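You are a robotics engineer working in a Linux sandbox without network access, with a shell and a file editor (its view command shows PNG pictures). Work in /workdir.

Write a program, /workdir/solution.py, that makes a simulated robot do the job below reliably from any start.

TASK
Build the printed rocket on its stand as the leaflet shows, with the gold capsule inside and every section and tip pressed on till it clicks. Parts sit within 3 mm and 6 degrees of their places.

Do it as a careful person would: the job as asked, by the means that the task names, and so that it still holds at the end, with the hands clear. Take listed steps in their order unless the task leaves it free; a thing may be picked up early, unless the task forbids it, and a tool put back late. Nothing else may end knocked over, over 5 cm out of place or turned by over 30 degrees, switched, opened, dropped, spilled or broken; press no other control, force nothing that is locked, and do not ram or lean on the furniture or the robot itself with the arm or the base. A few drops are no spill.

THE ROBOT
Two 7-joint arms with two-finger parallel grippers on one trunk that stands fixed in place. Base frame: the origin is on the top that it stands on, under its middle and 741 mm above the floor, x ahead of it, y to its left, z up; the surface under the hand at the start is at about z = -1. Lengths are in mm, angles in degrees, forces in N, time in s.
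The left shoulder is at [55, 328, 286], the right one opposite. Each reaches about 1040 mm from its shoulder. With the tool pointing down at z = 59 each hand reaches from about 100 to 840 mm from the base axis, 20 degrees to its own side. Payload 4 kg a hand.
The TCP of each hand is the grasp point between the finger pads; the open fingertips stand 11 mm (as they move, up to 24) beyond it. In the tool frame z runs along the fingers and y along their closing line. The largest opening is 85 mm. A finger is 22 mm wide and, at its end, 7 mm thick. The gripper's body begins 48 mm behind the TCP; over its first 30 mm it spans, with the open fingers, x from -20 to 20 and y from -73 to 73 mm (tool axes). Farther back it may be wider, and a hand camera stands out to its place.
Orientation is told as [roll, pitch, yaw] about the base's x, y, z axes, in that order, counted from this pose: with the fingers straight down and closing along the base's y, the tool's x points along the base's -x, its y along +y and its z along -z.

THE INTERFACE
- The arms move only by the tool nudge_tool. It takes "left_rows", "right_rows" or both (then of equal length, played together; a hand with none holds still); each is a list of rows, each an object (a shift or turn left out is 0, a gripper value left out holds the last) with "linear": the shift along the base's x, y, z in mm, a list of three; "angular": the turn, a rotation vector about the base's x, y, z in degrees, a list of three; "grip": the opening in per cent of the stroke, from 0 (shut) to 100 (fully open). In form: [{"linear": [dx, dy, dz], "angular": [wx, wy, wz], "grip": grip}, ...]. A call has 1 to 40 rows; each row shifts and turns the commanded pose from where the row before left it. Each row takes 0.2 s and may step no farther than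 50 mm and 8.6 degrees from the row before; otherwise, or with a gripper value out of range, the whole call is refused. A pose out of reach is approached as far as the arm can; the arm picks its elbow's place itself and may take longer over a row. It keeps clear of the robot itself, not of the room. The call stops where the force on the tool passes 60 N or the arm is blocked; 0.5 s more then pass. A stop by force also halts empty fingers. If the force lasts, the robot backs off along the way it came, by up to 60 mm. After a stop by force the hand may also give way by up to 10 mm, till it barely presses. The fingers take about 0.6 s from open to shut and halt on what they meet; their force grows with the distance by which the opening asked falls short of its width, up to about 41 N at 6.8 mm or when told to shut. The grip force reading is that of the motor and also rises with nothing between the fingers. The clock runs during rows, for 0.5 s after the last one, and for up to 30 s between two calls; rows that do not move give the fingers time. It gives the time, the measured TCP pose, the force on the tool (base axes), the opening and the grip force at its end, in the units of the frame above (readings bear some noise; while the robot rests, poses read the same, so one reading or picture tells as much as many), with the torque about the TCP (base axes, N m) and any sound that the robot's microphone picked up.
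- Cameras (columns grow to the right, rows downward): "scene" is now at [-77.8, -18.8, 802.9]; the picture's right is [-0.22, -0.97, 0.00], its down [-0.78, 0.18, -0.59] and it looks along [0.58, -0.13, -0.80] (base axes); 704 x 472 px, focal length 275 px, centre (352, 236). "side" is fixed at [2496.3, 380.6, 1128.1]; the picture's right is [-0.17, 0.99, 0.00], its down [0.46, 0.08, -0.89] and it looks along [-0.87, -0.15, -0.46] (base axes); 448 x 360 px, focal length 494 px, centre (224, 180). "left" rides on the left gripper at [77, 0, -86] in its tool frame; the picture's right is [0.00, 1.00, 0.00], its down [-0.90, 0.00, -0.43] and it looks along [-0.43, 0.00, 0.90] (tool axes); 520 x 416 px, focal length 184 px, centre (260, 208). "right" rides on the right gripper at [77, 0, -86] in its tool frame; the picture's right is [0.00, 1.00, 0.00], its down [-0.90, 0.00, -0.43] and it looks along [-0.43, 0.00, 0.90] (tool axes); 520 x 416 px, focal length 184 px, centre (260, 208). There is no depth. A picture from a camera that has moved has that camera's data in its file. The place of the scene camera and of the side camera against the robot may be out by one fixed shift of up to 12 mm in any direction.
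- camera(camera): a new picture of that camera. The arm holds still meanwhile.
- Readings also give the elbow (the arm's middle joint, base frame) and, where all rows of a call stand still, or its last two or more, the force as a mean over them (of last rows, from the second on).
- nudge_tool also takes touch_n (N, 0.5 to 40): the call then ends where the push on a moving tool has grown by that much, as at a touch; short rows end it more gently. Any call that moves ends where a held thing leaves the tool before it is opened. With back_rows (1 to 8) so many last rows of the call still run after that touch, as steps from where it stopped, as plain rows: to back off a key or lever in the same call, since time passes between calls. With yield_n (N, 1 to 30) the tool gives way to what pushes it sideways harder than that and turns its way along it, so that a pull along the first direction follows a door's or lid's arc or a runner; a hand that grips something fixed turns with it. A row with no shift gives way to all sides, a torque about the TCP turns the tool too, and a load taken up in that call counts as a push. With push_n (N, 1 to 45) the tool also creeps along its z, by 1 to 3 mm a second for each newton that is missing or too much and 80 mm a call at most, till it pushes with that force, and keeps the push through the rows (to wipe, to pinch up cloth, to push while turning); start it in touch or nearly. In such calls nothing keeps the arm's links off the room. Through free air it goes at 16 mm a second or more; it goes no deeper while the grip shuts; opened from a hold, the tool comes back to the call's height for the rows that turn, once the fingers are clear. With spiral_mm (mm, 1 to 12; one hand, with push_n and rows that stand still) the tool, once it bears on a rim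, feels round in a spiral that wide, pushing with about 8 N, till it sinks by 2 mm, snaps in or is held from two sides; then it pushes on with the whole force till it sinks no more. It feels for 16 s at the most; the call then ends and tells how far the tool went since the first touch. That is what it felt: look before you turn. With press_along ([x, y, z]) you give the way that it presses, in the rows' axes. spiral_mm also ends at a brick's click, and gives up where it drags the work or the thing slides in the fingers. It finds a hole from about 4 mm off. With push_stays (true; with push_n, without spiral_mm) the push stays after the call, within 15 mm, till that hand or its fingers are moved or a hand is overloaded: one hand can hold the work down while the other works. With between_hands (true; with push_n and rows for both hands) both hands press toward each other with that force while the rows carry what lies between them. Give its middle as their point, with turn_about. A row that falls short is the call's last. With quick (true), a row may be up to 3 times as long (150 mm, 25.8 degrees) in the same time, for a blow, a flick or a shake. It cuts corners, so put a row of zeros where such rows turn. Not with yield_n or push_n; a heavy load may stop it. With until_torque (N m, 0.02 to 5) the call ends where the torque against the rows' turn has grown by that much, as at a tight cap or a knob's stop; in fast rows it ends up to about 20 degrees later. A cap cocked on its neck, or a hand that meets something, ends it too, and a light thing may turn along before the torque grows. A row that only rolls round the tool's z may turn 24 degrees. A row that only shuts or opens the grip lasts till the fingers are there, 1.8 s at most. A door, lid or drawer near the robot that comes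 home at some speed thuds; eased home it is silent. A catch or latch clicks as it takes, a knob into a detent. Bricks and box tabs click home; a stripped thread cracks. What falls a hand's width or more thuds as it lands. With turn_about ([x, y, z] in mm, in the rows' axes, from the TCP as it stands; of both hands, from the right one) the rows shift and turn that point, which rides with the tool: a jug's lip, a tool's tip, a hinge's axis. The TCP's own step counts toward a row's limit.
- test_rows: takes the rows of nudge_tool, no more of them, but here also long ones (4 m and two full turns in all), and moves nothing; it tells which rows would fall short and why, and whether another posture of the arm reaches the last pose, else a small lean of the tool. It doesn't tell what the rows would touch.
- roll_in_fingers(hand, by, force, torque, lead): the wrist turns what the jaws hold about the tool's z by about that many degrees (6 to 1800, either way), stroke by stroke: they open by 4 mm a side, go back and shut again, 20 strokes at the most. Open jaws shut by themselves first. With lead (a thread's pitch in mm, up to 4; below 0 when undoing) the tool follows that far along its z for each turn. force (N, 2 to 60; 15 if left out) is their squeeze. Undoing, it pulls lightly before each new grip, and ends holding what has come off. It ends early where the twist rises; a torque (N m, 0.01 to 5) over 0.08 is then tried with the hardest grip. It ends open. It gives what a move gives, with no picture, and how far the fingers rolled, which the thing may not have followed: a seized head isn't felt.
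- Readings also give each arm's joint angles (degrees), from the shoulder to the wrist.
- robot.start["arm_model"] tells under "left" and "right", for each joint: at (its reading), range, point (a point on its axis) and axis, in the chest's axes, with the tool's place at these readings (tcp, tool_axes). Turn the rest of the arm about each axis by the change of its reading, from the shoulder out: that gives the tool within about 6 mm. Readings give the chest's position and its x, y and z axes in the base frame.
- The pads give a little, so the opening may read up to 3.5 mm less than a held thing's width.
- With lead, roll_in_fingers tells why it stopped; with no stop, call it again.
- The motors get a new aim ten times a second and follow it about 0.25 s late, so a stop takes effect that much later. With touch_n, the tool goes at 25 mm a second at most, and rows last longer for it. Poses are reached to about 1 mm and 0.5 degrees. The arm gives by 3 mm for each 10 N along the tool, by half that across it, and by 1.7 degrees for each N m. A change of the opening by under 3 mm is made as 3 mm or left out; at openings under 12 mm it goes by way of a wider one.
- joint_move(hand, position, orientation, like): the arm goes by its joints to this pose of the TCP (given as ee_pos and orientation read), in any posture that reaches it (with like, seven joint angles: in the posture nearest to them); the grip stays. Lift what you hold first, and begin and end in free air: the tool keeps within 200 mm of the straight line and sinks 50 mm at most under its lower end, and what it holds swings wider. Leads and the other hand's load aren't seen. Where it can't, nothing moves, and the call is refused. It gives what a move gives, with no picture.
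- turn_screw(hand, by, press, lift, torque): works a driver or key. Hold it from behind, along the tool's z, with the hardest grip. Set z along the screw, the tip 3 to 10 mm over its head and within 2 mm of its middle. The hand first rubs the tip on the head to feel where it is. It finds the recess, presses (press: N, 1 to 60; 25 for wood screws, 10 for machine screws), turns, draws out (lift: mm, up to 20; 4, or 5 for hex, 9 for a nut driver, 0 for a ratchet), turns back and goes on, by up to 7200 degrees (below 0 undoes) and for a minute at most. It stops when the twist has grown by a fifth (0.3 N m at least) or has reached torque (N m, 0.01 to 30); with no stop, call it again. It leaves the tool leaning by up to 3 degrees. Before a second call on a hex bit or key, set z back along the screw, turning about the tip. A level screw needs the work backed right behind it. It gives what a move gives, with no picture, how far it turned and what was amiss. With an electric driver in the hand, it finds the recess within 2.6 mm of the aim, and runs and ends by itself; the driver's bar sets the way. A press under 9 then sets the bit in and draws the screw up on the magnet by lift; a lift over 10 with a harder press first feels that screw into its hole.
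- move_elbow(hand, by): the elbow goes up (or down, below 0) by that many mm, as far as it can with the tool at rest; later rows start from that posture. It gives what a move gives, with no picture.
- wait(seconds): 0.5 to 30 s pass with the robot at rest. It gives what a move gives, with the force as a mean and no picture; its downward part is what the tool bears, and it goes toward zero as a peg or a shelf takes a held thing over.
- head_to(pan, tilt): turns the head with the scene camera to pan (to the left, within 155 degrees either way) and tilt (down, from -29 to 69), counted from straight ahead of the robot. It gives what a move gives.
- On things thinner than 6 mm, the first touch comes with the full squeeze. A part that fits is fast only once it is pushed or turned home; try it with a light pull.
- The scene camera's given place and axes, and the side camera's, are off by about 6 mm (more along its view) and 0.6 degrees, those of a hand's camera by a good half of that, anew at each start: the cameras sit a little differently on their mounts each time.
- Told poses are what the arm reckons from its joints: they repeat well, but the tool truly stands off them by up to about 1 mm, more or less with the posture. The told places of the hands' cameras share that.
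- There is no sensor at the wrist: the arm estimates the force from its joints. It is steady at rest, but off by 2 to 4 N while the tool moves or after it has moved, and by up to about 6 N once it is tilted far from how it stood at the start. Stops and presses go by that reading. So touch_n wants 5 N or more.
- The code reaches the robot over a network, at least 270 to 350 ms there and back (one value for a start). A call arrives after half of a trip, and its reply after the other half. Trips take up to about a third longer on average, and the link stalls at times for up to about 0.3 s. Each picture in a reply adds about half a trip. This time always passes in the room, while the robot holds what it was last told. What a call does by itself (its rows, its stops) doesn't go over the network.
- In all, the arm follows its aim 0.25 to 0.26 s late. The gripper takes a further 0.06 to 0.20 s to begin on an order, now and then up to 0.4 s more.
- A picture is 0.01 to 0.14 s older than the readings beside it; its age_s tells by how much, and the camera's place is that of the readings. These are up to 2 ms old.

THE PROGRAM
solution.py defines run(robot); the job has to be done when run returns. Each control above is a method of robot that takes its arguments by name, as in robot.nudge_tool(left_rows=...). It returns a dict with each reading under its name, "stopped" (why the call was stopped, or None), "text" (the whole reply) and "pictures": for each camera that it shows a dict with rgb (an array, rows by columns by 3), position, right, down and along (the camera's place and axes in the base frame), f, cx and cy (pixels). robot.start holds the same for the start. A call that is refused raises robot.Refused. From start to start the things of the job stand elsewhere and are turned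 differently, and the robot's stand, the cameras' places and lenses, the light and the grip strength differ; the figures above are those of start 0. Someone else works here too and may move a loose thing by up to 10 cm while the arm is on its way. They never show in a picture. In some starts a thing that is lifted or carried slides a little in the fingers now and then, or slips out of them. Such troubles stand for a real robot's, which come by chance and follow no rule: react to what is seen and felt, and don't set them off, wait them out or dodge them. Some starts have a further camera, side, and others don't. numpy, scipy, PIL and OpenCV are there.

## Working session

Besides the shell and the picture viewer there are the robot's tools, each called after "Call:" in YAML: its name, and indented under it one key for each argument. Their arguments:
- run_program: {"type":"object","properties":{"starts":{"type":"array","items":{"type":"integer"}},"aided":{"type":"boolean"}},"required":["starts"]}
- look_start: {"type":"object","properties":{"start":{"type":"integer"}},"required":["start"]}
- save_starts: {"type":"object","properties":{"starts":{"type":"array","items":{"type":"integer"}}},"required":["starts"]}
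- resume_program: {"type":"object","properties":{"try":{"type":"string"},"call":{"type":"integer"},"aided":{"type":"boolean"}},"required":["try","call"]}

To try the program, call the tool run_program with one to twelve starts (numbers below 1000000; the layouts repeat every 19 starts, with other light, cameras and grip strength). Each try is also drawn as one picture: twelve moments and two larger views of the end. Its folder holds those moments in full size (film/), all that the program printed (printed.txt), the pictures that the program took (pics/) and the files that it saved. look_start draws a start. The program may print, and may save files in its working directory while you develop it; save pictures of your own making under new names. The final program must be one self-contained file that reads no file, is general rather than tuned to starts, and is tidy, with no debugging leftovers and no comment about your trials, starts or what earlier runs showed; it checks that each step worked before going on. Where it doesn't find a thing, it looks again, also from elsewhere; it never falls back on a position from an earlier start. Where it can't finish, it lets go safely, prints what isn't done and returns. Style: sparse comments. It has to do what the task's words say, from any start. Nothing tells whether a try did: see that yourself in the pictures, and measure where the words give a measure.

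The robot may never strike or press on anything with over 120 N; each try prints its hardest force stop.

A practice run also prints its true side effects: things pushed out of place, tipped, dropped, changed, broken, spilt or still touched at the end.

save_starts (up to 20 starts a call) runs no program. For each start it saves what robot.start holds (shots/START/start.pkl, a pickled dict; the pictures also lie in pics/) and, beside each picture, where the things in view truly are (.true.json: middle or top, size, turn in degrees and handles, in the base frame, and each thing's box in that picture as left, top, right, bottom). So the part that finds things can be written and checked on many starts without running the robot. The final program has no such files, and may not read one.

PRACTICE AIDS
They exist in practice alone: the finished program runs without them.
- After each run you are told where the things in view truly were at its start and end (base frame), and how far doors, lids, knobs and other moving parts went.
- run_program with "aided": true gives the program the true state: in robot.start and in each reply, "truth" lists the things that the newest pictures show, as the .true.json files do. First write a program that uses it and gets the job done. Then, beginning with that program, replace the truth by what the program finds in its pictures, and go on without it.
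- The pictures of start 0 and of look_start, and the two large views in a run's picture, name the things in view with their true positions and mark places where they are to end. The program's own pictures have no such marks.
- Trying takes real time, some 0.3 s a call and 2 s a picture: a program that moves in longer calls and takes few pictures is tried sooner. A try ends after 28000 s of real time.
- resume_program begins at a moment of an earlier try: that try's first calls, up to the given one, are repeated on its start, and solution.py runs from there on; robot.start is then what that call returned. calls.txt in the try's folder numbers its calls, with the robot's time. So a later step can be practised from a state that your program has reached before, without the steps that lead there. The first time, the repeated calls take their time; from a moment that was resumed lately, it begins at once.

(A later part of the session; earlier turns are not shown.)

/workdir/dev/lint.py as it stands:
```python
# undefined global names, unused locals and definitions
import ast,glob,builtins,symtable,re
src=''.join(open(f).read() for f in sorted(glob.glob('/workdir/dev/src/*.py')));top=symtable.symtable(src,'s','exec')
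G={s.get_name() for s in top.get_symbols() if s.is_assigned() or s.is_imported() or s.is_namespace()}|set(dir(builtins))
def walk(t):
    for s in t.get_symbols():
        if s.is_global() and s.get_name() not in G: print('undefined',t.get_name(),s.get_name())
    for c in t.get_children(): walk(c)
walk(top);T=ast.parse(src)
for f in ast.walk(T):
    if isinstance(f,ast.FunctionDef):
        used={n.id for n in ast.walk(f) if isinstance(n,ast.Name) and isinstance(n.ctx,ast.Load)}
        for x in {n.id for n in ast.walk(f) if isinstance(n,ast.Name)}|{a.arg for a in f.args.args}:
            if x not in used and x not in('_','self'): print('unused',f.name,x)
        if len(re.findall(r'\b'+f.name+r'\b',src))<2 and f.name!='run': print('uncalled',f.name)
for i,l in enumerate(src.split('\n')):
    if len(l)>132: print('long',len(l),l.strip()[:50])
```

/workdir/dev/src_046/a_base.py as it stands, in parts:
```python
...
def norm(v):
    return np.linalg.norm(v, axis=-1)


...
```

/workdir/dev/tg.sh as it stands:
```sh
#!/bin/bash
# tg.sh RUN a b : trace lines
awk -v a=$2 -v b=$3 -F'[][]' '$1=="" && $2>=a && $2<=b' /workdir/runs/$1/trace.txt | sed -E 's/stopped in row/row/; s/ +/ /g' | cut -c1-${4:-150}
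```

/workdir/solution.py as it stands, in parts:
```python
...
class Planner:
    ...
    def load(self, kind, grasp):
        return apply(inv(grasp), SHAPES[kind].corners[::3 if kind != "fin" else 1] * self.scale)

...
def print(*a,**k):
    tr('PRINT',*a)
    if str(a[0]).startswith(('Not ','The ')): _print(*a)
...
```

```bash
cd /workdir && python3 dev/seat.py '053_*' | cut -c1-260; for r in runs/053_*; do echo == $r; grep -E "PRINT|HEARD|push ->|add ====" $r/trace.txt | sed -E 's/ +/ /g; s/ off .* F / F /; s/=+ //; s/ op .*//' | tr '\n' '|' | cut -c1-2600; echo; done; dev/tg.sh 043_start1000 315 345 170
```

```text
053_start216 scale ['0.942'] snaps 27.2 15.0 10.0 20.6 24.9 17.6 24.7
     [(382, (43.0, -3.0, 16.0)), (383, (42.0, -3.0, 16.0)), (385, (42.0, -4.0, 16.0)), (387, (42.0, -3.0, 16.0)), (390, (39.0, -6.0, 16.0)), (391, (39.0, -7.0, 16.0))]
     [(458, (42.0, -3.0, 16.0)), (459, (41.0, -3.0, 16.0)), (460, (39.0, -6.0, 16.0)), (461, (38.0, -6.0, 16.0)), (462, (39.0, -6.0, 16.0)), (463, (38.0, -6.0, 16.0))]
053_start28 scale ['0.984'] snaps 11.5 13.5 13.2 32.2 37.0 23.2 26.3
     [(240, (45.0, -3.0, 16.0)), (241, (44.0, -3.0, 16.0)), (242, (43.0, -4.0, 16.0)), (243, (43.0, -5.0, 16.0)), (248, (41.0, -6.0, 16.0)), (249, (40.0, -7.0, 16.0))]
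     [(292, (44.0, -4.0, 16.0)), (293, (43.0, -5.0, 16.0)), (294, (40.0, -7.0, 16.0))]
053_start45 scale ['0.940'] snaps 14.4 8.3 18.5 17.0 26.6 36.3 31.0
     [(234, (42.0, -3.0, 16.0)), (235, (39.0, -6.0, 16.0)), (236, (38.0, -6.0, 16.0)), (239, (38.0, -7.0, 16.0)), (240, (38.0, -6.0, 16.0))]
     [(264, (42.0, -3.0, 16.0)), (267, (42.0, -4.0, 16.0)), (269, (42.0, -3.0, 16.0)), (271, (41.0, -3.0, 16.0)), (272, (38.0, -6.0, 16.0)), (273, (39.0, -6.0, 16.0))]
053_start48 scale ['1.059'] snaps 27.9 18.3 7.0 21.8 31.0 24.5 19.2
     [(268, (49.0, -3.0, 23.0)), (269, (48.0, -3.0, 23.0)), (270, (47.0, -5.0, 23.0)), (271, (47.0, -4.0, 23.0)), (276, (47.0, -5.0, 23.0)), (277, (44.0, -8.0, 23.0))]
     [(327, (49.0, -3.0, 23.0)), (328, (48.0, -4.0, 23.0)), (329, (47.0, -5.0, 23.0)), (330, (44.0, -8.0, 23.0))]
{'name': 'booster tip', 'centre': [468.0, -259.0, 103.0], 'size': [23.0, 23.0, 29.0], 'yaw': -80.0, 'tilt': 1, 'foot_top_z': [88.0, 117.0]}
== runs/053_start216
[30] add tail|[51] add fin|[72] add fin|[92] add fin|[104] HEARD thud [-1.0, -1.3, -1.4]|[104] PRINT fin: it slipped out of the fingers|[106] add fin|[133] add fin|[143] HEARD thud [-0.5, -0.5, -1.1]|[143] PRINT fin: it slipped out of the fingers|[145] add fin|[177] add fin|[192] PRINT fin: it slipped out of the fingers|[195] add fin|[222] add fin|[241] add fin|[262] add collar|[286] push -> 20 sunk 0.0 F [-1. -1.7 0.6]|[301] HEARD snap [-1.0, -2.9, 27.2]|[302] push -> 44 sunk 1.1 F [ 0.4 -1.5 1.1]|[304] add booster|[324] add booster|[358] add tip|[385] push -> 19 sunk 1.6 F [-0.4 -4.2 0.3]|[390] HEARD snap [0.0, -3.8, 15.0]|[391] push -> 36 sunk 3.4 F [ 0.7 -2.9 0.1]|[393] add tip|[409] PRINT tip: the tip has turned in the fingers|[418] add tip|[425] add tip|[460] HEARD snap [-0.1, -2.9, 10.0]|[462] push -> 19 sunk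 5.2 F [-0.7 -3.8 -1.4]|[465] push -> 36 sunk 0.1 F [ 1.5 -3.3 -0.7]|[467] add tank|[471] add tank|[507] push -> 20 sunk 0.0 F [ 1.3 -3. -0.6]|[521] HEARD snap [0.8, -1.9, 20.6]|[522] push -> 44 sunk 0.9 F [ 0.7 -3. -0.3]|[524] add band|[548] push -> 20 sunk 0.3 F [ 0.9 -2.3 2.1]|[563] HEARD snap [1.2, -2.2, 24.9]|[564] push -> 44 sunk 0.9 F [ 0.4 -2. -1.6]|[566] add cabin|[589] HEARD snap [0.4, -3.5, 17.6]|[590] push -> 20 sunk 1.4 F [-1.3 -3. 2.3]|[592] add capsule|[614] add nose|[631] add nose|[635] add nose|[659] HEARD thud [0.8, -3.5, -0.8]|[659] PRINT nose: it slipped out of the fingers|[661] add nose|[711] push -> 20 sunk 0.4 F [ 1.5 -4.2 3.4]|[726] HEARD snap [-0.8, -3.3, 24.7]|[727] push -> 44 sunk 1.7 F [-1.1 -2.4 1.4]|[743] PRINT The rocket is built.|

== runs/053_start28
[30] add tail|[51] add fin|[73] add fin|[93] add fin|[113] add fin|[134] add collar|[154] HEARD snap [-1.3, 0.4, 11.5]|[156] push -> 20 sunk 1.1 F [-1.3 1.2 2.2]|[158] add booster|[179] add booster|[200] add tip|[217] add tip|[244] push -> 19 sunk 2.5 F [-0.1 -0.9 2.1]|[248] HEARD snap [-0.4, -0.3, 13.5]|[251] push -> 36 sunk 2.4 F [1.4 1.4 0.9]|[253] add tip|[270] add tip|[294] HEARD snap [0.7, -0.4, 13.2]|[296] push -> 19 sunk 5.3 F [0.2 0.9 2.3]|[299] push -> 36 sunk -0.1 F [0.6 0.2 2.9]|[301] add tank|[326] push -> 20 sunk -0.4 F [-2.5 -1.5 1.9]|[342] HEARD snap [-0.7, 1.8, 32.2]|[343] push -> 44 sunk 1.2 F [-1.2 0.9 2.9]|[345] add band|[369] push -> 20 sunk 0.0 F [-0.4 0.9 1.9]|[386] HEARD snap [-1.7, 0.6, 37.0]|[387] push -> 44 sunk 1.3 F [-1.5 1.3 3.8]|[389] add cabin|[414] push -> 20 sunk -0.1 F [-1.1 -0.1 0.1]|[428] HEARD snap [-0.9, 0.2, 23.2]|[429] push -> 44 sunk 1.5 F [-1.7 1.1 3.4]|[431] add capsule|[451] add nose|[477] push -> 20 sunk 0.2 F [ 0.7 -0.1 2.9]|[492] HEARD snap [-2.1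, 0.4, 26.3]|[493] push -> 44 sunk 0.4 F [-2. -0.3 1.9]|[509] PRINT The rocket is built.|

== runs/053_start45
[31] add tail|[51] add fin|[71] add fin|[91] add fin|[112] add fin|[133] add collar|[154] HEARD snap [-1.2, -0.9, 14.4]|[155] push -> 20 sunk 1.2 F [1.3 0.2 1.2]|[157] add booster|[177] add booster|[211] add tip|[235] HEARD snap [1.9, 1.7, 8.3]|[237] push -> 19 sunk 5.0 F [ 1.5 0. -1. ]|[240] push -> 36 sunk -0.1 F [ 1.5 -1.5 -1.4]|[242] add tip|[266] push -> 19 sunk 2.3 F [ 2.4 -0.3 -1. ]|[272] HEARD snap [1.9, 1.3, 18.5]|[273] push -> 36 sunk 3.3 F [ 1.9 -0.1 -1.8]|[275] add tank|[282] add tank|[315] HEARD snap [2.1, -1.0, 17.0]|[316] push -> 20 sunk 1.2 F [ 1.9 -0.3 0.3]|[318] add band|[343] push -> 20 sunk 0.1 F [1.8 0. 1.7]|[358] HEARD snap [0.6, 0.2, 26.6]|[359] push -> 44 sunk 1.1 F [ 2. -0.9 1.2]|[361] add cabin|[385] push -> 20 sunk -0.3 F [ 1. -1.5 1.4]|[402] HEARD snap [1.2, -1.2, 36.3]|[403] push -> 44 sunk 1.2 F [1. 0.1 3.3]|[405] add capsule|[426] add nose|[443] add nose|[447] add nose|[486] push -> 20 sunk 0.2 F [ 1.6 1.2 -0.6]|[502] HEARD snap [1.2, -0.5, 31.0]|[503] push -> 44 sunk -2.2 F [ 0.4 -1.3 6.2]|[517] PRINT The rocket is built.|

== runs/053_start48
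[30] add tail|[36] add tail|[64] add fin|[99] add fin|[120] add fin|[142] add fin|[166] add collar|[189] push -> 20 sunk 0.0 F [-0.7 1.6 -0.1]|[203] HEARD snap [-1.2, 0.9, 27.9]|[204] push -> 44 sunk 1.1 F [-0.6 0.6 1.3]|[206] add booster|[226] add booster|[246] add tip|[271] push -> 19 sunk 2.5 F [0.4 1.1 2. ]|[277] HEARD snap [0.9, 1.6, 18.3]|[278] push -> 36 sunk 3.8 F [1.7 1. 0.5]|[280] add tip|[303] add tip|[330] HEARD snap [-1.0, 1.7, 7.0]|[332] push -> 19 sunk 5.2 F [-1.2 2.5 -2.3]|[335] push -> 36 sunk -0.1 F [-0.9 2.3 -3. ]|[337] add tank|[362] push -> 20 sunk 0.0 F [0.4 0.3 2.7]|[376] HEARD snap [-0.4, -0.2, 21.8]|[377] push -> 44 sunk 0.8 F [0.7 0.6 0.7]|[379] add band|[403] push -> 20 sunk 0.0 F [0.9 1. 0.4]|[419] HEARD snap [2.3, 0.3, 31.0]|[420] push -> 44 sunk 1.0 F [ 0.8 0.9 -0.5]|[422] add cabin|[446] push -> 20 sunk -0.1 F [ 0. -0.5 0.5]|[461] HEARD snap [1.0, 0.7, 24.5]|[462] push -> 44 sunk 1.2 F [ 0.6 1. -0.1]|[464] add capsule|[485] add nose|[511] HEARD snap [-0.7, 2.4, 19.2]|[512] push -> 20 sunk 1.2 F [1.5 0.3 0.9]|[528] PRINT The rocket is built.|

[315] check_held -> False [ 1. 0. 27.3] ax [ 0.8 -0. -57.3] score 0.83/0.55
[315] sight_rocket -> 0.74 drift [ 0.2 -0.2 0.4] stand [ 384.6 -103.9] 80.3 own [0.3 0. ] 0.0
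[316] TRUTH held err [ 1.7 -0.4 1.7] tilt 5/1 booster tip
[317] check_held -> False [ 0.9 0.1 27.3] ax [ 0.8 -0. -57.3] score 0.69/0.69
[317] sight_rocket -> 0.70 drift [ 0. -0. 0.4] stand [ 384.5 -103.8] 80.3 own [0.3 0. ] 0.0
[318] TRUTH held err [ 0.9 -0.8 1.8] tilt 0/5 booster tip
[320] lower -> short 4.1 off [0.6 0.2] at [ 407.1 -135.4 118.6] F [-1.5 0.1 1.9] op 22.8 t 691 row 4 (right hand): the force on the to
[326] push -> 19 sunk 2.2 off [-0.3 0.1] at [ 406.2 -135.5 116.4] F [-1. -0.5 1.6] op 22.8 t 701 
[332] HEARD snap [-0.4, -0.8, 21.4]
[333] push -> 36 sunk 3.4 off [-0.2 0. ] at [ 406.3 -135.6 113. ] F [-0.5 0.7 2.3] op 22.8 t 713 
[335] add =========== tank
[335] pick tank [ 284.9 -273.6 -2.5] yaw 0.0 tilt 0.0 q0.76 right cost 30 lean 8/8 w 45.5
[339] confirm -> True tank [ 284.7 -273.6 -2.5] yaw 0.0 tilt 0.0 q0.68
[341] confirm -> True tank [ 285. -273.5 -2.5] yaw 0.0 tilt 0.0 q0.66
[342] lower -> short -0.5 off [-0.8 -0.1] at [ 285.4 -273.3 35. ] F [ 0.5 -0.7 2. ] op 57.4 t 729 
[344] check_held -> False [ 4.5 0.1 37.4] ax [ -7.3 0. -56.8] score 0.69/0.69
[345] pick -> True at [ 286.1 -273.4 124.2] F [-1.2 0. -0.1] op 44.8 t 734 
```

```bash
cd /workdir && dev/tg.sh 053_start45 486 505 190; python3 - <<'EOF'
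import pickle
f=open('/workdir/runs/053_start45/log.pkl','rb')
while True:
    try: e=pickle.load(f)
    except EOFError: break
    if 493<=e[3]<=505 and not isinstance(e[2],str):
        r=e[2];t=r.get('truth');t=t['things'] if isinstance(t,dict) else t or []
        h='left' if 'left_rows' in e[1] else 'right'
        print(e[3],e[0],r[h+'_ee_pos'],r[h+'_contact_force'],r[h+'_opening'],r.get('heard'),r['stopped'],[x['foot_top_z'] for x in t if x['name']=='nose cone'])
EOF
cat dev/src/*.py > solution.py && cp -r dev/src dev/src_054 && (cd dev && python3 lint.py) ; md5sum solution.py; wc -l solution.py; awk 'length>130' solution.py | wc -l; grep -n -E "open\(|pickle|truth|TRUTH|tr\(|time\." solution.py | head; python3 -c "import solution; print('ok')"; rm -rf __pycache__
```

```text
[486] push -> 20 sunk 0.2 off [-0.3 -0.3] at [407.7 76.8 169.8] F [ 1.6 1.2 -0.6] op 41.3 t 1019 
[489] sight_rocket -> 0.63 drift [-0. 0. -0.4] stand [419.6 75.3] -6.1 own [0.3 0.1] 0.0
[489] verify -> [0.5 0.1 1.6] 0.78
[489] press 
[493] sight_rocket -> 0.72 drift [-0.1 -0.1 0. ] stand [420.2 75.7] -5.7 own [-0.5 -0.3] 0.0
[495] lower -> short 2.2 off [0.1 0. ] at [420. 75.5 215.2] F [ 1.5 -1. 4.1] op 16.4 t 1037 
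[502] HEARD snap [1.2, -0.5, 31.0]
[503] push -> 44 sunk -2.2 off [0.7 0.4] at [420.6 75.9 217.4] F [ 0.4 -1.3 6.2] op 10.5 t 1052 row 5 (right hand): the held thing left
56120a4fe9a46ed56cf0ac683ee59c87  solution.py
2057 solution.py
0
753:        self.snapped |= any(word in str(reply.get("heard", "")) for word in ("snap", "click"))
754:        if self.held_width and (self.opening(hand) < 0.5 * self.held_width or "left the tool" in str(stopped)):
okTraceback (most recent call last):
  File "<stdin>", line 9, in <module>
KeyError: 'right_ee_pos'
```

```bash
cd /workdir && python3 - <<'EOF'
import pickle
f=open('/workdir/runs/053_start45/log.pkl','rb')
while True:
    try: e=pickle.load(f)
    except EOFError: break
    if 490<=e[3]<=506 and not isinstance(e[2],str) and e[0]!='camera':
        r=e[2];t=r.get('truth');t=t['things'] if isinstance(t,dict) else t or []
        h='right'
        print(e[3],e[0],r[h+'_ee_pos'],r[h+'_contact_force'],r[h+'_opening'],r.get('heard'),str(r['stopped'])[:90],[x['foot_top_z'] for x in t if x['name']=='nose cone'])
EOF
grep -h "push -> 44" runs/04[345]*/trace.txt | grep -c "held thing"; grep -h "push -> 44" runs/04[345]*/trace.txt | wc -l
```

```text
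490 nudge_tool [408.2, 76.9, 228.2] [3.1, 0.8, -2.8] 16.0 None None [[148.0, 201.0]]
491 joint_move [403.9, 10.0, 253.2] [2.2, -0.3, -0.2] 16.0 None None [[148.0, 201.0]]
492 joint_move [419.6, 75.0, 257.7] [0.7, 0.1, -0.5] 16.0 None None [[148.0, 201.0]]
494 nudge_tool [419.9, 75.5, 226.9] [2.5, -0.5, 0.1] 16.0 None None [[148.0, 201.0]]
495 nudge_tool [420.0, 75.5, 215.2] [1.5, -1.0, 4.1] 16.4 None None [[148.0, 201.0]]
496 nudge_tool [419.6, 75.5, 214.9] [0.6, -1.3, 5.3] 16.8 None None [[148.0, 201.0]]
497 nudge_tool [419.6, 75.7, 214.7] [0.8, -0.7, 7.4] 16.8 None None [[148.0, 201.0]]
498 nudge_tool [419.3, 75.4, 214.4] [1.2, -0.6, 11.0] 17.2 None None [[148.0, 201.0]]
499 nudge_tool [419.4, 75.8, 213.9] [0.7, 0.2, 17.6] 17.6 None None [[148.0, 201.0]]
500 nudge_tool [418.9, 76.1, 213.6] [1.7, -0.6, 21.3] 17.9 None None [[148.0, 201.0]]
501 nudge_tool [419.1, 75.9, 213.4] [1.1, -0.4, 27.0] 17.9 None None [[148.0, 201.0]]
502 nudge_tool [419.9, 75.7, 212.5] [1.2, -0.5, 31.0] 17.9 snap None [[147.0, 200.0]]
503 nudge_tool [420.6, 75.9, 217.4] [0.4, -1.3, 6.2] 10.5 None stopped in row 5 (right hand): the held thing left the tool; the commanded pose is now the [[147.0, 200.0]]
504 nudge_tool [420.4, 74.7, 213.5] [1.6, -0.1, 0.2] 18.3 None None [[147.0, 200.0]]
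505 nudge_tool [420.3, 74.8, 234.2] [2.2, -0.4, 0.1] 18.3 None None [[147.0, 200.0]]
506 nudge_tool [420.4, 74.8, 234.2] [2.0, -0.6, -0.1] 85.0 None None [[147.0, 200.0]]
10
108
```

Call:
run_program:
  starts: [219,220,221,222,223,224,225,226,227,228]

```text
start 219: the program ran to its end; ended at 1155 s after 569 calls; force stops 0; side effects: none; picture: runs/054_start219/film.png
truly, at the start (base frame, mm): rocket stand middle [457.0, -220.0, 20.0], turned -120.0 degrees; tail section middle [571.0, 29.0, 30.0], turned 23.0 degrees; fin middle [115.0, -174.0, 27.0], turned -23.0 degrees; fin middle [129.0, -141.0, 27.0], turned -23.0 degrees; fin middle [143.0, -108.0, 27.0], turned -23.0 degrees; fin middle [157.0, -76.0, 27.0], turned -23.0 degrees; capsule middle [531.0, -29.0, 12.0], turned -120.0 degrees; booster middle [747.0, 58.0, 36.0], turned -111.0 degrees; booster middle [396.0, -40.0, 36.0], turned -9.0 degrees; collar middle [312.0, -270.0, 11.0], turned -4.0 degrees; tank section middle [459.0, 30.0, 23.0], turned -113.0 degrees; band middle [335.0, -38.0, 11.0], turned -152.0 degrees; cabin section middle [833.0, -80.0, 17.0], turned 54.0 degrees; nose cone middle [687.0, -30.0, 21.0], turned 165.0 degrees; booster tip middle [290.0, -200.0, 9.0], turned 178.0 degrees; booster tip middle [207.0, 80.0, 9.0], turned 151.0 degrees
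truly, at the end (base frame, mm): rocket stand middle [458.0, -220.0, 20.0], turned -120.0 degrees; tail section middle [458.0, -220.0, 53.0], turned -30.0 degrees; fin middle [425.0, -200.0, 52.0], turned 150.0 degrees; fin middle [439.0, -254.0, 52.0], turned -120.0 degrees; fin middle [478.0, -186.0, 52.0], turned 60.0 degrees; fin middle [492.0, -239.0, 52.0], turned -30.0 degrees; booster middle [469.0, -259.0, 59.0], turned -52.0 degrees; booster middle [448.0, -181.0, 59.0], turned 3.0 degrees; collar middle [458.0, -220.0, 87.0], turned 11.0 degrees; tank section middle [458.0, -220.0, 113.0], turned -113.0 degrees; band middle [458.0, -220.0, 139.0], turned 149.0 degrees; cabin section middle [458.0, -220.0, 160.0], turned 10.0 degrees; nose cone middle [458.0, -220.0, 200.0], turned 26.0 degrees; booster tip middle [468.0, -259.0, 103.0], turned -117.0 degrees; booster tip middle [448.0, -181.0, 103.0], turned 99.0 degrees; leaflet middle [440.0, 233.0, 135.0], turned -1.0 degrees
fin: it slipped out of the fingers
The rocket is built.

start 220: the program ran to its end; ended at 1422 s after 667 calls; force stops 0; side effects: none; picture: runs/054_start220/film.png
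truly, at the start (base frame, mm): rocket stand middle [582.0, -20.0, 13.0], turned -71.0 degrees; tail section middle [217.0, -191.0, 23.0], turned 174.0 degrees; fin middle [295.0, -66.0, 20.0], turned -8.0 degrees; fin middle [301.0, -26.0, 20.0], turned -8.0 degrees; fin middle [306.0, 13.0, 20.0], turned -8.0 degrees; fin middle [312.0, 52.0, 20.0], turned -8.0 degrees; capsule middle [757.0, -287.0, 6.0], turned 19.0 degrees; booster middle [765.0, -143.0, 28.0], turned -141.0 degrees; booster middle [837.0, -145.0, 28.0], turned 34.0 degrees; collar middle [338.0, -265.0, 5.0], turned 152.0 degrees; tank section middle [496.0, -191.0, 16.0], turned -130.0 degrees; band middle [700.0, -100.0, 5.0], turned 94.0 degrees; cabin section middle [581.0, -199.0, 11.0], turned 121.0 degrees; nose cone middle [746.0, 11.0, 15.0], turned -175.0 degrees; booster tip middle [129.0, 21.0, 4.0], turned 116.0 degrees; booster tip middle [375.0, 80.0, 4.0], turned -121.0 degrees
truly, at the end (base frame, mm): rocket stand middle [583.0, -19.0, 13.0], turned -71.0 degrees; tail section middle [583.0, -19.0, 45.0], turned 109.0 degrees; fin middle [549.0, -30.0, 43.0], turned -161.0 degrees; fin middle [571.0, 15.0, 43.0], turned 109.0 degrees; fin middle [617.0, -7.0, 43.0], turned 19.0 degrees; fin middle [595.0, -53.0, 43.0], turned -71.0 degrees; booster middle [549.0, -2.0, 50.0], turned 179.0 degrees; booster middle [616.0, -36.0, 50.0], turned -7.0 degrees; collar middle [583.0, -19.0, 76.0], turned 171.0 degrees; tank section middle [583.0, -19.0, 100.0], turned -96.0 degrees; band middle [583.0, -19.0, 124.0], turned 128.0 degrees; cabin section middle [583.0, -19.0, 143.0], turned 156.0 degrees; nose cone middle [583.0, -19.0, 180.0], turned 27.0 degrees; booster tip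 middle [549.0, -2.0, 90.0], turned 152.0 degrees; leaflet middle [592.0, 220.0, 130.0], turned -10.0 degrees
fin: it slipped out of the fingers
fin: it slipped out of the fingers
fin: it slipped out of the fingers
fin: it slipped out of the fingers
nose: it slipped out of the fingers
The rocket is built.

start 221: the program ran to its end; ended at 1193 s after 595 calls; force stops 0; side effects: none; picture: runs/054_start221/film.png
truly, at the start (base frame, mm): rocket stand middle [385.0, -104.0, 17.0], turned 80.0 degrees; tail section middle [63.0, 203.0, 27.0], turned -82.0 degrees; fin middle [239.0, -101.0, 24.0], turned -5.0 degrees; fin middle [242.0, -63.0, 24.0], turned -5.0 degrees; fin middle [245.0, -26.0, 24.0], turned -5.0 degrees; fin middle [248.0, 11.0, 24.0], turned -5.0 degrees; capsule middle [346.0, 22.0, 10.0], turned -132.0 degrees; booster middle [646.0, -112.0, 33.0], turned -51.0 degrees; booster middle [733.0, 27.0, 33.0], turned -36.0 degrees; collar middle [402.0, 21.0, 8.0], turned -168.0 degrees; tank section middle [285.0, -274.0, 20.0], turned -133.0 degrees; band middle [702.0, -273.0, 8.0], turned -134.0 degrees; cabin section middle [445.0, -254.0, 15.0], turned -101.0 degrees; nose cone middle [583.0, 32.0, 19.0], turned 69.0 degrees; booster tip middle [305.0, 68.0, 7.0], turned -82.0 degrees; booster tip middle [231.0, 72.0, 7.0], turned -160.0 degrees
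truly, at the end (base frame, mm): rocket stand middle [385.0, -104.0, 17.0], turned 80.0 degrees; tail section middle [385.0, -104.0, 50.0], turned -9.0 degrees; fin middle [380.0, -141.0, 49.0], turned -99.0 degrees; fin middle [423.0, -110.0, 49.0], turned -9.0 degrees; fin middle [391.0, -66.0, 49.0], turned 81.0 degrees; fin middle [348.0, -98.0, 49.0], turned 171.0 degrees; capsule middle [385.0, -104.0, 176.0], turned -140.0 degrees; booster middle [408.0, -136.0, 56.0], turned 0.0 degrees; booster middle [362.0, -72.0, 56.0], turned -88.0 degrees; collar middle [385.0, -104.0, 83.0], turned -161.0 degrees; tank section middle [385.0, -104.0, 108.0], turned 173.0 degrees; band middle [385.0, -104.0, 134.0], turned -83.0 degrees; cabin section middle [385.0, -104.0, 154.0], turned -95.0 degrees; nose cone middle [385.0, -104.0, 193.0], turned -174.0 degrees; booster tip middle [362.0, -72.0, 98.0], turned 39.0 degrees; booster tip middle [408.0, -136.0, 98.0], turned -125.0 degrees
tip: it slipped out of the fingers
nose: it slipped out of the fingers
The rocket is built.

start 222: the program ran to its end; ended at 1069 s after 532 calls; force stops 0; side effects: none; picture: runs/054_start222/film.png
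truly, at the start (base frame, mm): rocket stand middle [571.0, -224.0, 20.0], turned 29.0 degrees; tail section middle [369.0, -221.0, 31.0], turned -158.0 degrees; fin middle [271.0, -92.0, 27.0], turned -28.0 degrees; fin middle [288.0, -60.0, 27.0], turned -28.0 degrees; fin middle [306.0, -28.0, 27.0], turned -28.0 degrees; fin middle [323.0, 5.0, 27.0], turned -28.0 degrees; capsule middle [714.0, -144.0, 13.0], turned -95.0 degrees; booster middle [525.0, 75.0, 36.0], turned -105.0 degrees; booster middle [731.0, 17.0, 36.0], turned 112.0 degrees; collar middle [421.0, 22.0, 11.0], turned 138.0 degrees; tank section middle [953.0, -128.0, 23.0], turned 44.0 degrees; band middle [740.0, -49.0, 11.0], turned 166.0 degrees; cabin section middle [910.0, -20.0, 18.0], turned 176.0 degrees; nose cone middle [597.0, -83.0, 22.0], turned -24.0 degrees; booster tip middle [606.0, 13.0, 10.0], turned 94.0 degrees; booster tip middle [405.0, -82.0, 10.0], turned 132.0 degrees
truly, at the end (base frame, mm): rocket stand middle [571.0, -224.0, 20.0], turned 29.0 degrees; tail section middle [572.0, -224.0, 54.0], turned 119.0 degrees; fin middle [605.0, -204.0, 52.0], turned 29.0 degrees; fin middle [538.0, -243.0, 52.0], turned -151.0 degrees; fin middle [553.0, -190.0, 52.0], turned 119.0 degrees; capsule middle [572.0, -223.0, 183.0], turned -66.0 degrees; booster middle [582.0, -185.0, 60.0], turned 152.0 degrees; booster middle [560.0, -263.0, 60.0], turned 154.0 degrees; collar middle [572.0, -224.0, 87.0], turned 93.0 degrees; tank section middle [572.0, -224.0, 113.0], turned 122.0 degrees; band middle [572.0, -224.0, 140.0], turned 124.0 degrees; cabin section middle [572.0, -224.0, 160.0], turned 70.0 degrees; nose cone middle [572.0, -224.0, 200.0], turned 11.0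 degrees; booster tip middle [582.0, -185.0, 103.0], turned 160.0 degrees; booster tip middle [560.0, -263.0, 103.0], turned -102.0 degrees
The rocket is built.

start 223: the program ran to its end; ended at 1078 s after 528 calls; force stops 0; side effects: none; picture: runs/054_start223/film.png
truly, at the start (base frame, mm): rocket stand middle [370.0, -250.0, 14.0], turned 45.0 degrees; tail section middle [125.0, -85.0, 24.0], turned 173.0 degrees; fin middle [217.0, -104.0, 21.0], turned -11.0 degrees; fin middle [224.0, -65.0, 21.0], turned -11.0 degrees; fin middle [232.0, -27.0, 21.0], turned -11.0 degrees; fin middle [239.0, 12.0, 21.0], turned -11.0 degrees; capsule middle [600.0, -194.0, 7.0], turned 105.0 degrees; booster middle [724.0, -105.0, 30.0], turned -16.0 degrees; booster middle [561.0, 22.0, 30.0], turned -125.0 degrees; collar middle [505.0, -244.0, 6.0], turned -38.0 degrees; tank section middle [622.0, -306.0, 17.0], turned 39.0 degrees; band middle [413.0, 26.0, 6.0], turned -79.0 degrees; cabin section middle [643.0, -1.0, 12.0], turned -143.0 degrees; nose cone middle [498.0, -83.0, 16.0], turned -105.0 degrees; booster tip middle [307.0, 35.0, 5.0], turned 97.0 degrees; booster tip middle [82.0, -151.0, 5.0], turned 155.0 degrees
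truly, at the end (base frame, mm): rocket stand middle [371.0, -250.0, 14.0], turned 45.0 degrees; tail section middle [371.0, -251.0, 46.0], turned 135.0 degrees; fin middle [397.0, -225.0, 44.0], turned 45.0 degrees; fin middle [345.0, -276.0, 44.0], turned -135.0 degrees; fin middle [345.0, -225.0, 44.0], turned 135.0 degrees; booster middle [370.0, -212.0, 51.0], turned -122.0 degrees; booster middle [370.0, -289.0, 51.0], turned -111.0 degrees; collar middle [371.0, -251.0, 77.0], turned -53.0 degrees; tank section middle [371.0, -251.0, 102.0], turned 8.0 degrees; band middle [371.0, -251.0, 126.0], turned -124.0 degrees; cabin section middle [371.0, -251.0, 146.0], turned -128.0 degrees; nose cone middle [371.0, -251.0, 183.0], turned 179.0 degrees; booster tip middle [370.0, -212.0, 92.0], turned 48.0 degrees; booster tip middle [370.0, -289.0, 92.0], turned 93.0 degrees; leaflet middle [547.0, 204.0, 127.0], turned 4.0 degrees
tail: it slipped out of the fingers
nose: it slipped out of the fingers
The rocket is built.

start 224: the program ran to its end; ended at 1211 s after 572 calls; force stops 0; side effects: none; picture: runs/054_start224/film.png
truly, at the start (base frame, mm): rocket stand middle [244.0, 84.0, 13.0], turned -116.0 degrees; tail section middle [443.0, 204.0, 23.0], turned -166.0 degrees; fin middle [298.0, 297.0, 20.0], turned -96.0 degrees; fin middle [334.0, 293.0, 20.0], turned -96.0 degrees; fin middle [371.0, 290.0, 20.0], turned -96.0 degrees; fin middle [408.0, 286.0, 20.0], turned -96.0 degrees; capsule middle [344.0, -119.0, 5.0], turned 10.0 degrees; booster middle [429.0, -171.0, 29.0], turned -48.0 degrees; booster middle [203.0, -130.0, 29.0], turned -148.0 degrees; collar middle [289.0, 214.0, 4.0], turned -174.0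 degrees; tank section middle [131.0, -169.0, 16.0], turned -22.0 degrees; band middle [124.0, -57.0, 4.0], turned 43.0 degrees; cabin section middle [358.0, -218.0, 10.0], turned 136.0 degrees; nose cone middle [378.0, 22.0, 14.0], turned -128.0 degrees; booster tip middle [185.0, 392.0, 2.0], turned -16.0 degrees; booster tip middle [405.0, 393.0, 2.0], turned 69.0 degrees
truly, at the end (base frame, mm): rocket stand middle [244.0, 84.0, 13.0], turned -116.0 degrees; tail section middle [244.0, 83.0, 47.0], turned 154.0 degrees; fin middle [227.0, 48.0, 45.0], turned -116.0 degrees; fin middle [279.0, 66.0, 45.0], turned -26.0 degrees; fin middle [209.0, 101.0, 45.0], turned 154.0 degrees; fin middle [261.0, 119.0, 45.0], turned 64.0 degrees; booster middle [231.0, 123.0, 52.0], turned -180.0 degrees; booster middle [257.0, 45.0, 52.0], turned 80.0 degrees; collar middle [244.0, 83.0, 80.0], turned 159.0 degrees; tank section middle [244.0, 83.0, 107.0], turned -93.0 degrees; band middle [244.0, 83.0, 133.0], turned 62.0 degrees; cabin section middle [244.0, 83.0, 154.0], turned 79.0 degrees; nose cone middle [244.0, 83.0, 193.0], turned -72.0 degrees; booster tip middle [257.0, 45.0, 96.0], turned -39.0 degrees; booster tip middle [231.0, 123.0, 96.0], turned 60.0 degrees; fin holder middle [353.0, 292.0, 0.0], turned -96.0 degrees
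tail: the right camera does not show the stand as expected
tail: the right camera does not show the stand as expected
The rocket is built.

start 225: the program ran to its end; ended at 1094 s after 543 calls; force stops 0; side effects: none; picture: runs/054_start225/film.png
truly, at the start (base frame, mm): rocket stand middle [252.0, -253.0, 9.0], turned -108.0 degrees; tail section middle [319.0, -43.0, 19.0], turned -11.0 degrees; fin middle [226.0, 55.0, 16.0], turned -66.0 degrees; fin middle [263.0, 71.0, 16.0], turned -66.0 degrees; fin middle [300.0, 88.0, 16.0], turned -66.0 degrees; fin middle [338.0, 104.0, 16.0], turned -66.0 degrees; capsule middle [235.0, -56.0, 2.0], turned 99.0 degrees; booster middle [451.0, -357.0, 25.0], turned 155.0 degrees; booster middle [331.0, -499.0, 25.0], turned -1.0 degrees; collar middle [375.0, 198.0, 1.0], turned -8.0 degrees; tank section middle [383.0, -282.0, 12.0], turned 179.0 degrees; band middle [341.0, -396.0, 1.0], turned -44.0 degrees; cabin section middle [434.0, -178.0, 7.0], turned 7.0 degrees; nose cone middle [151.0, -380.0, 11.0], turned -28.0 degrees; booster tip middle [433.0, 131.0, 0.0], turned 8.0 degrees; booster tip middle [385.0, -63.0, 0.0], turned 163.0 degrees
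truly, at the end (base frame, mm): rocket stand middle [252.0, -253.0, 9.0], turned -108.0 degrees; tail section middle [252.0, -253.0, 41.0], turned -18.0 degrees; fin middle [240.0, -288.0, 39.0], turned -108.0 degrees; fin middle [217.0, -242.0, 39.0], turned 162.0 degrees; fin middle [263.0, -218.0, 39.0], turned 72.0 degrees; fin middle [286.0, -264.0, 39.0], turned -18.0 degrees; booster middle [234.0, -219.0, 46.0], turned 167.0 degrees; booster middle [269.0, -287.0, 46.0], turned -64.0 degrees; collar middle [252.0, -253.0, 72.0], turned -11.0 degrees; tank section middle [252.0, -253.0, 97.0], turned 131.0 degrees; band middle [252.0, -253.0, 121.0], turned -17.0 degrees; cabin section middle [252.0, -253.0, 141.0], turned 20.0 degrees; nose cone middle [252.0, -253.0, 178.0], turned 31.0 degrees; booster tip middle [269.0, -287.0, 87.0], turned -74.0 degrees; booster tip middle [234.0, -219.0, 87.0], turned 54.0 degrees; fin holder middle [281.0, 80.0, -2.0], turned -66.0 degrees
The rocket is built.

start 226: the program ran to its end; ended at 1202 s after 592 calls; force stops 0; side effects: none; picture: runs/054_start226/film.png
truly, at the start (base frame, mm): rocket stand middle [461.0, -160.0, 17.0], turned 108.0 degrees; tail section middle [538.0, -23.0, 26.0], turned 58.0 degrees; fin middle [325.0, -33.0, 23.0], turned 2.0 degrees; fin middle [324.0, 7.0, 23.0], turned 2.0 degrees; fin middle [322.0, 47.0, 23.0], turned 2.0 degrees; fin middle [320.0, 88.0, 23.0], turned 2.0 degrees; capsule middle [612.0, 94.0, 11.0], turned 19.0 degrees; booster middle [674.0, -129.0, 31.0], turned -38.0 degrees; booster middle [616.0, -125.0, 31.0], turned -76.0 degrees; collar middle [666.0, 26.0, 9.0], turned 163.0 degrees; tank section middle [488.0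, 96.0, 20.0], turned -133.0 degrees; band middle [852.0, -61.0, 9.0], turned -78.0 degrees; cabin section middle [775.0, 96.0, 15.0], turned 28.0 degrees; nose cone middle [929.0, -43.0, 18.0], turned 69.0 degrees; booster tip middle [441.0, -39.0, 8.0], turned 111.0 degrees; booster tip middle [252.0, 21.0, 8.0], turned -26.0 degrees
truly, at the end (base frame, mm): rocket stand middle [461.0, -160.0, 17.0], turned 108.0 degrees; tail section middle [461.0, -159.0, 47.0], turned 18.0 degrees; fin middle [494.0, -149.0, 45.0], turned 18.0 degrees; fin middle [472.0, -192.0, 45.0], turned -72.0 degrees; fin middle [451.0, -127.0, 45.0], turned 108.0 degrees; fin middle [429.0, -170.0, 45.0], turned -162.0 degrees; booster middle [430.0, -144.0, 52.0], turned -65.0 degrees; booster middle [493.0, -176.0, 52.0], turned -118.0 degrees; collar middle [461.0, -159.0, 76.0], turned 151.0 degrees; tank section middle [461.0, -159.0, 99.0], turned -161.0 degrees; band middle [461.0, -159.0, 122.0], turned 45.0 degrees; cabin section middle [461.0, -159.0, 140.0], turned 125.0 degrees; nose cone middle [461.0, -159.0, 174.0], turned -168.0 degrees; booster tip middle [430.0, -144.0, 90.0], turned -165.0 degrees
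tip: it slipped out of the fingers
The rocket is built.

start 227: the program ran to its end; ended at 929 s after 473 calls; force stops 0; side effects: none; picture: runs/054_start227/film.png
truly, at the start (base frame, mm): rocket stand middle [534.0, -17.0, 13.0], turned 93.0 degrees; tail section middle [521.0, -252.0, 23.0], turned 13.0 degrees; fin middle [243.0, -110.0, 19.0], turned -22.0 degrees; fin middle [257.0, -77.0, 19.0], turned -22.0 degrees; fin middle [271.0, -43.0, 19.0], turned -22.0 degrees; fin middle [285.0, -10.0, 19.0], turned -22.0 degrees; capsule middle [662.0, -132.0, 5.0], turned 105.0 degrees; booster middle [710.0, -291.0, 28.0], turned -114.0 degrees; booster middle [559.0, -160.0, 28.0], turned 81.0 degrees; collar middle [409.0, -129.0, 4.0], turned 136.0 degrees; tank section middle [818.0, -66.0, 16.0], turned -162.0 degrees; band middle [640.0, -216.0, 4.0], turned -94.0 degrees; cabin section middle [659.0, -44.0, 10.0], turned 21.0 degrees; nose cone middle [405.0, -37.0, 14.0], turned 161.0 degrees; booster tip middle [361.0, -250.0, 3.0], turned 28.0 degrees; booster tip middle [317.0, 55.0, 3.0], turned -135.0 degrees
truly, at the end (base frame, mm): rocket stand middle [535.0, -16.0, 13.0], turned 93.0 degrees; tail section middle [535.0, -16.0, 45.0], turned 3.0 degrees; fin middle [573.0, -14.0, 44.0], turned 3.0 degrees; fin middle [537.0, -54.0, 44.0], turned -87.0 degrees; fin middle [533.0, 22.0, 44.0], turned 93.0 degrees; fin middle [497.0, -18.0, 44.0], turned -177.0 degrees; booster middle [506.0, 10.0, 51.0], turned -112.0 degrees; booster middle [564.0, -42.0, 51.0], turned 53.0 degrees; collar middle [535.0, -16.0, 78.0], turned 169.0 degrees; tank section middle [535.0, -16.0, 104.0], turned 156.0 degrees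; band middle [535.0, -16.0, 129.0], turned -61.0 degrees; cabin section middle [535.0, -16.0, 149.0], turned 24.0 degrees; nose cone middle [535.0, -16.0, 188.0], turned -163.0 degrees; booster tip middle [506.0, 10.0, 93.0], turned 141.0 degrees; booster tip middle [564.0, -42.0, 93.0], turned -46.0 degrees; leaflet middle [489.0, 225.0, 127.0], turned 1.0 degrees
The rocket is built.

start 228: the program ran to its end; ended at 1445 s after 677 calls; force stops 0; side effects: none; picture: runs/054_start228/film.png
truly, at the start (base frame, mm): rocket stand middle [695.0, 85.0, 19.0], turned 10.0 degrees; tail section middle [522.0, -209.0, 30.0], turned -65.0 degrees; fin middle [230.0, -78.0, 27.0], turned -16.0 degrees; fin middle [240.0, -41.0, 27.0], turned -16.0 degrees; fin middle [251.0, -4.0, 27.0], turned -16.0 degrees; fin middle [261.0, 34.0, 27.0], turned -16.0 degrees; capsule middle [674.0, -162.0, 12.0], turned 90.0 degrees; booster middle [626.0, -226.0, 36.0], turned 107.0 degrees; booster middle [781.0, -78.0, 36.0], turned 169.0 degrees; collar middle [351.0, 100.0, 10.0], turned -167.0 degrees; tank section middle [599.0, -101.0, 23.0], turned 53.0 degrees; band middle [849.0, 145.0, 10.0], turned 7.0 degrees; cabin section middle [947.0, 133.0, 17.0], turned -56.0 degrees; nose cone middle [530.0, 30.0, 21.0], turned 5.0 degrees; booster tip middle [477.0, -127.0, 9.0], turned 41.0 degrees; booster tip middle [379.0, -140.0, 9.0], turned -89.0 degrees
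truly, at the end (base frame, mm): rocket stand middle [695.0, 85.0, 19.0], turned 10.0 degrees; tail section middle [696.0, 85.0, 54.0], turned -170.0 degrees; fin middle [735.0, 91.0, 52.0], turned 10.0 degrees; fin middle [657.0, 77.0, 52.0], turned -170.0 degrees; fin middle [689.0, 124.0, 52.0], turned 100.0 degrees; fin middle [703.0, 46.0, 52.0], turned -80.0 degrees; capsule middle [696.0, 85.0, 185.0], turned 129.0 degrees; booster middle [719.0, 118.0, 60.0], turned 117.0 degrees; booster middle [672.0, 50.0, 60.0], turned -155.0 degrees; collar middle [696.0, 85.0, 88.0], turned 143.0 degrees; tank section middle [696.0, 85.0, 115.0], turned 77.0 degrees; band middle [696.0, 85.0, 141.0], turned 33.0 degrees; cabin section middle [696.0, 85.0, 163.0], turned -31.0 degrees; nose cone middle [696.0, 85.0, 203.0], turned 84.0 degrees; booster tip middle [719.0, 118.0, 104.0], turned -153.0 degrees; booster tip middle [672.0, 50.0, 104.0], turned -150.0 degrees
fin: it slipped out of the fingers
fin: it slipped out of the fingers
The rocket is built.
```

```bash
cd /workdir && md5sum solution.py && cat runs/054_start219/pics/$(ls runs/054_start219/pics | grep -v true | grep json | tail -1) | cut -c1-500; cat > dev/chk.py <<'EOF'
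import sys,glob,json,numpy as np,cv2
def views(run):
    out=[]
    for p in sorted(glob.glob(f'/workdir/runs/{run}/pics/*.png')):
        n=int(p.split('/')[-1].split('_')[0])
        if n==0: continue
        out.append((n,p,json.load(open(p[:-4]+'.json'))))
    return sorted(out,key=lambda v:v[0])
def crop(v,pt,half,label,size=170):
    n,p,j=v;d=np.array(pt)-j['position'];z=d@j['along']
    if z<20: return None
    u,w=j['cx']+j['f']*(d@j['right'])/z,j['cy']+j['f']*(d@j['down'])/z
    if not(0<u<520 and 0<w<416): return None
    r=j['f']*half/z;s=size/2/r
    im=cv2.warpAffine(cv2.imread(p),np.array([[s,0,size/2-s*u],[0,s,size/2-s*w]]),(size,size),flags=cv2.INTER_CUBIC)
    cv2.putText(im,f'{label} {n}',(2,12),0,0.42,(255,255,0),1);return im
def sheet(rows,path,size=170):
    w=max(map(len,rows));cv2.imwrite(path,np.vstack([np.hstack(r+[np.zeros((size,size,3),np.uint8)]*(w-len(r))) for r in rows]))
EOF
```

```text
56120a4fe9a46ed56cf0ac683ee59c87  solution.py
{"position": [405.1, -131.0, 260.6], "right": [-0.8662, -0.4995, 0.0044], "down": [-0.4845, 0.8379, -0.2514], "along": [0.1219, -0.2199, -0.9679], "f": 184.3, "cx": 260.0, "cy": 208.0, "age_s": 0.055}
```

```bash
cd /workdir/dev && python3 - <<'EOF'
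from chk import *
cab={219:(458,-220,160),220:(583,-19,143),223:(371,-251,146),224:(244,83,154),225:(252,-253,141),226:(461,-159,140),227:(535,-16,149)}
rows=[]
for s,p in cab.items():
    p=np.array(p)+(0,0,20);V=views(f'054_start{s}')
    near=[v for v in V[:-3] if np.linalg.norm(p-v[2]['position'])<215]
    r=[c for c in (crop(v,p,42,s) for v in near) if c is not None][-8:]
    rows.append(r)
sheet(rows,'a.png')
st={220:(583,-19,70),222:(572,-224,70),223:(371,-251,65),226:(461,-159,70)}
rows=[[c for c in (crop(v,p,85,s,300) for v in views(f'054_start{s}')[-4:]) if c is not None] for s,p in st.items()]
sheet(rows,'m0.png',300)
EOF
```

```text
(no output)
```

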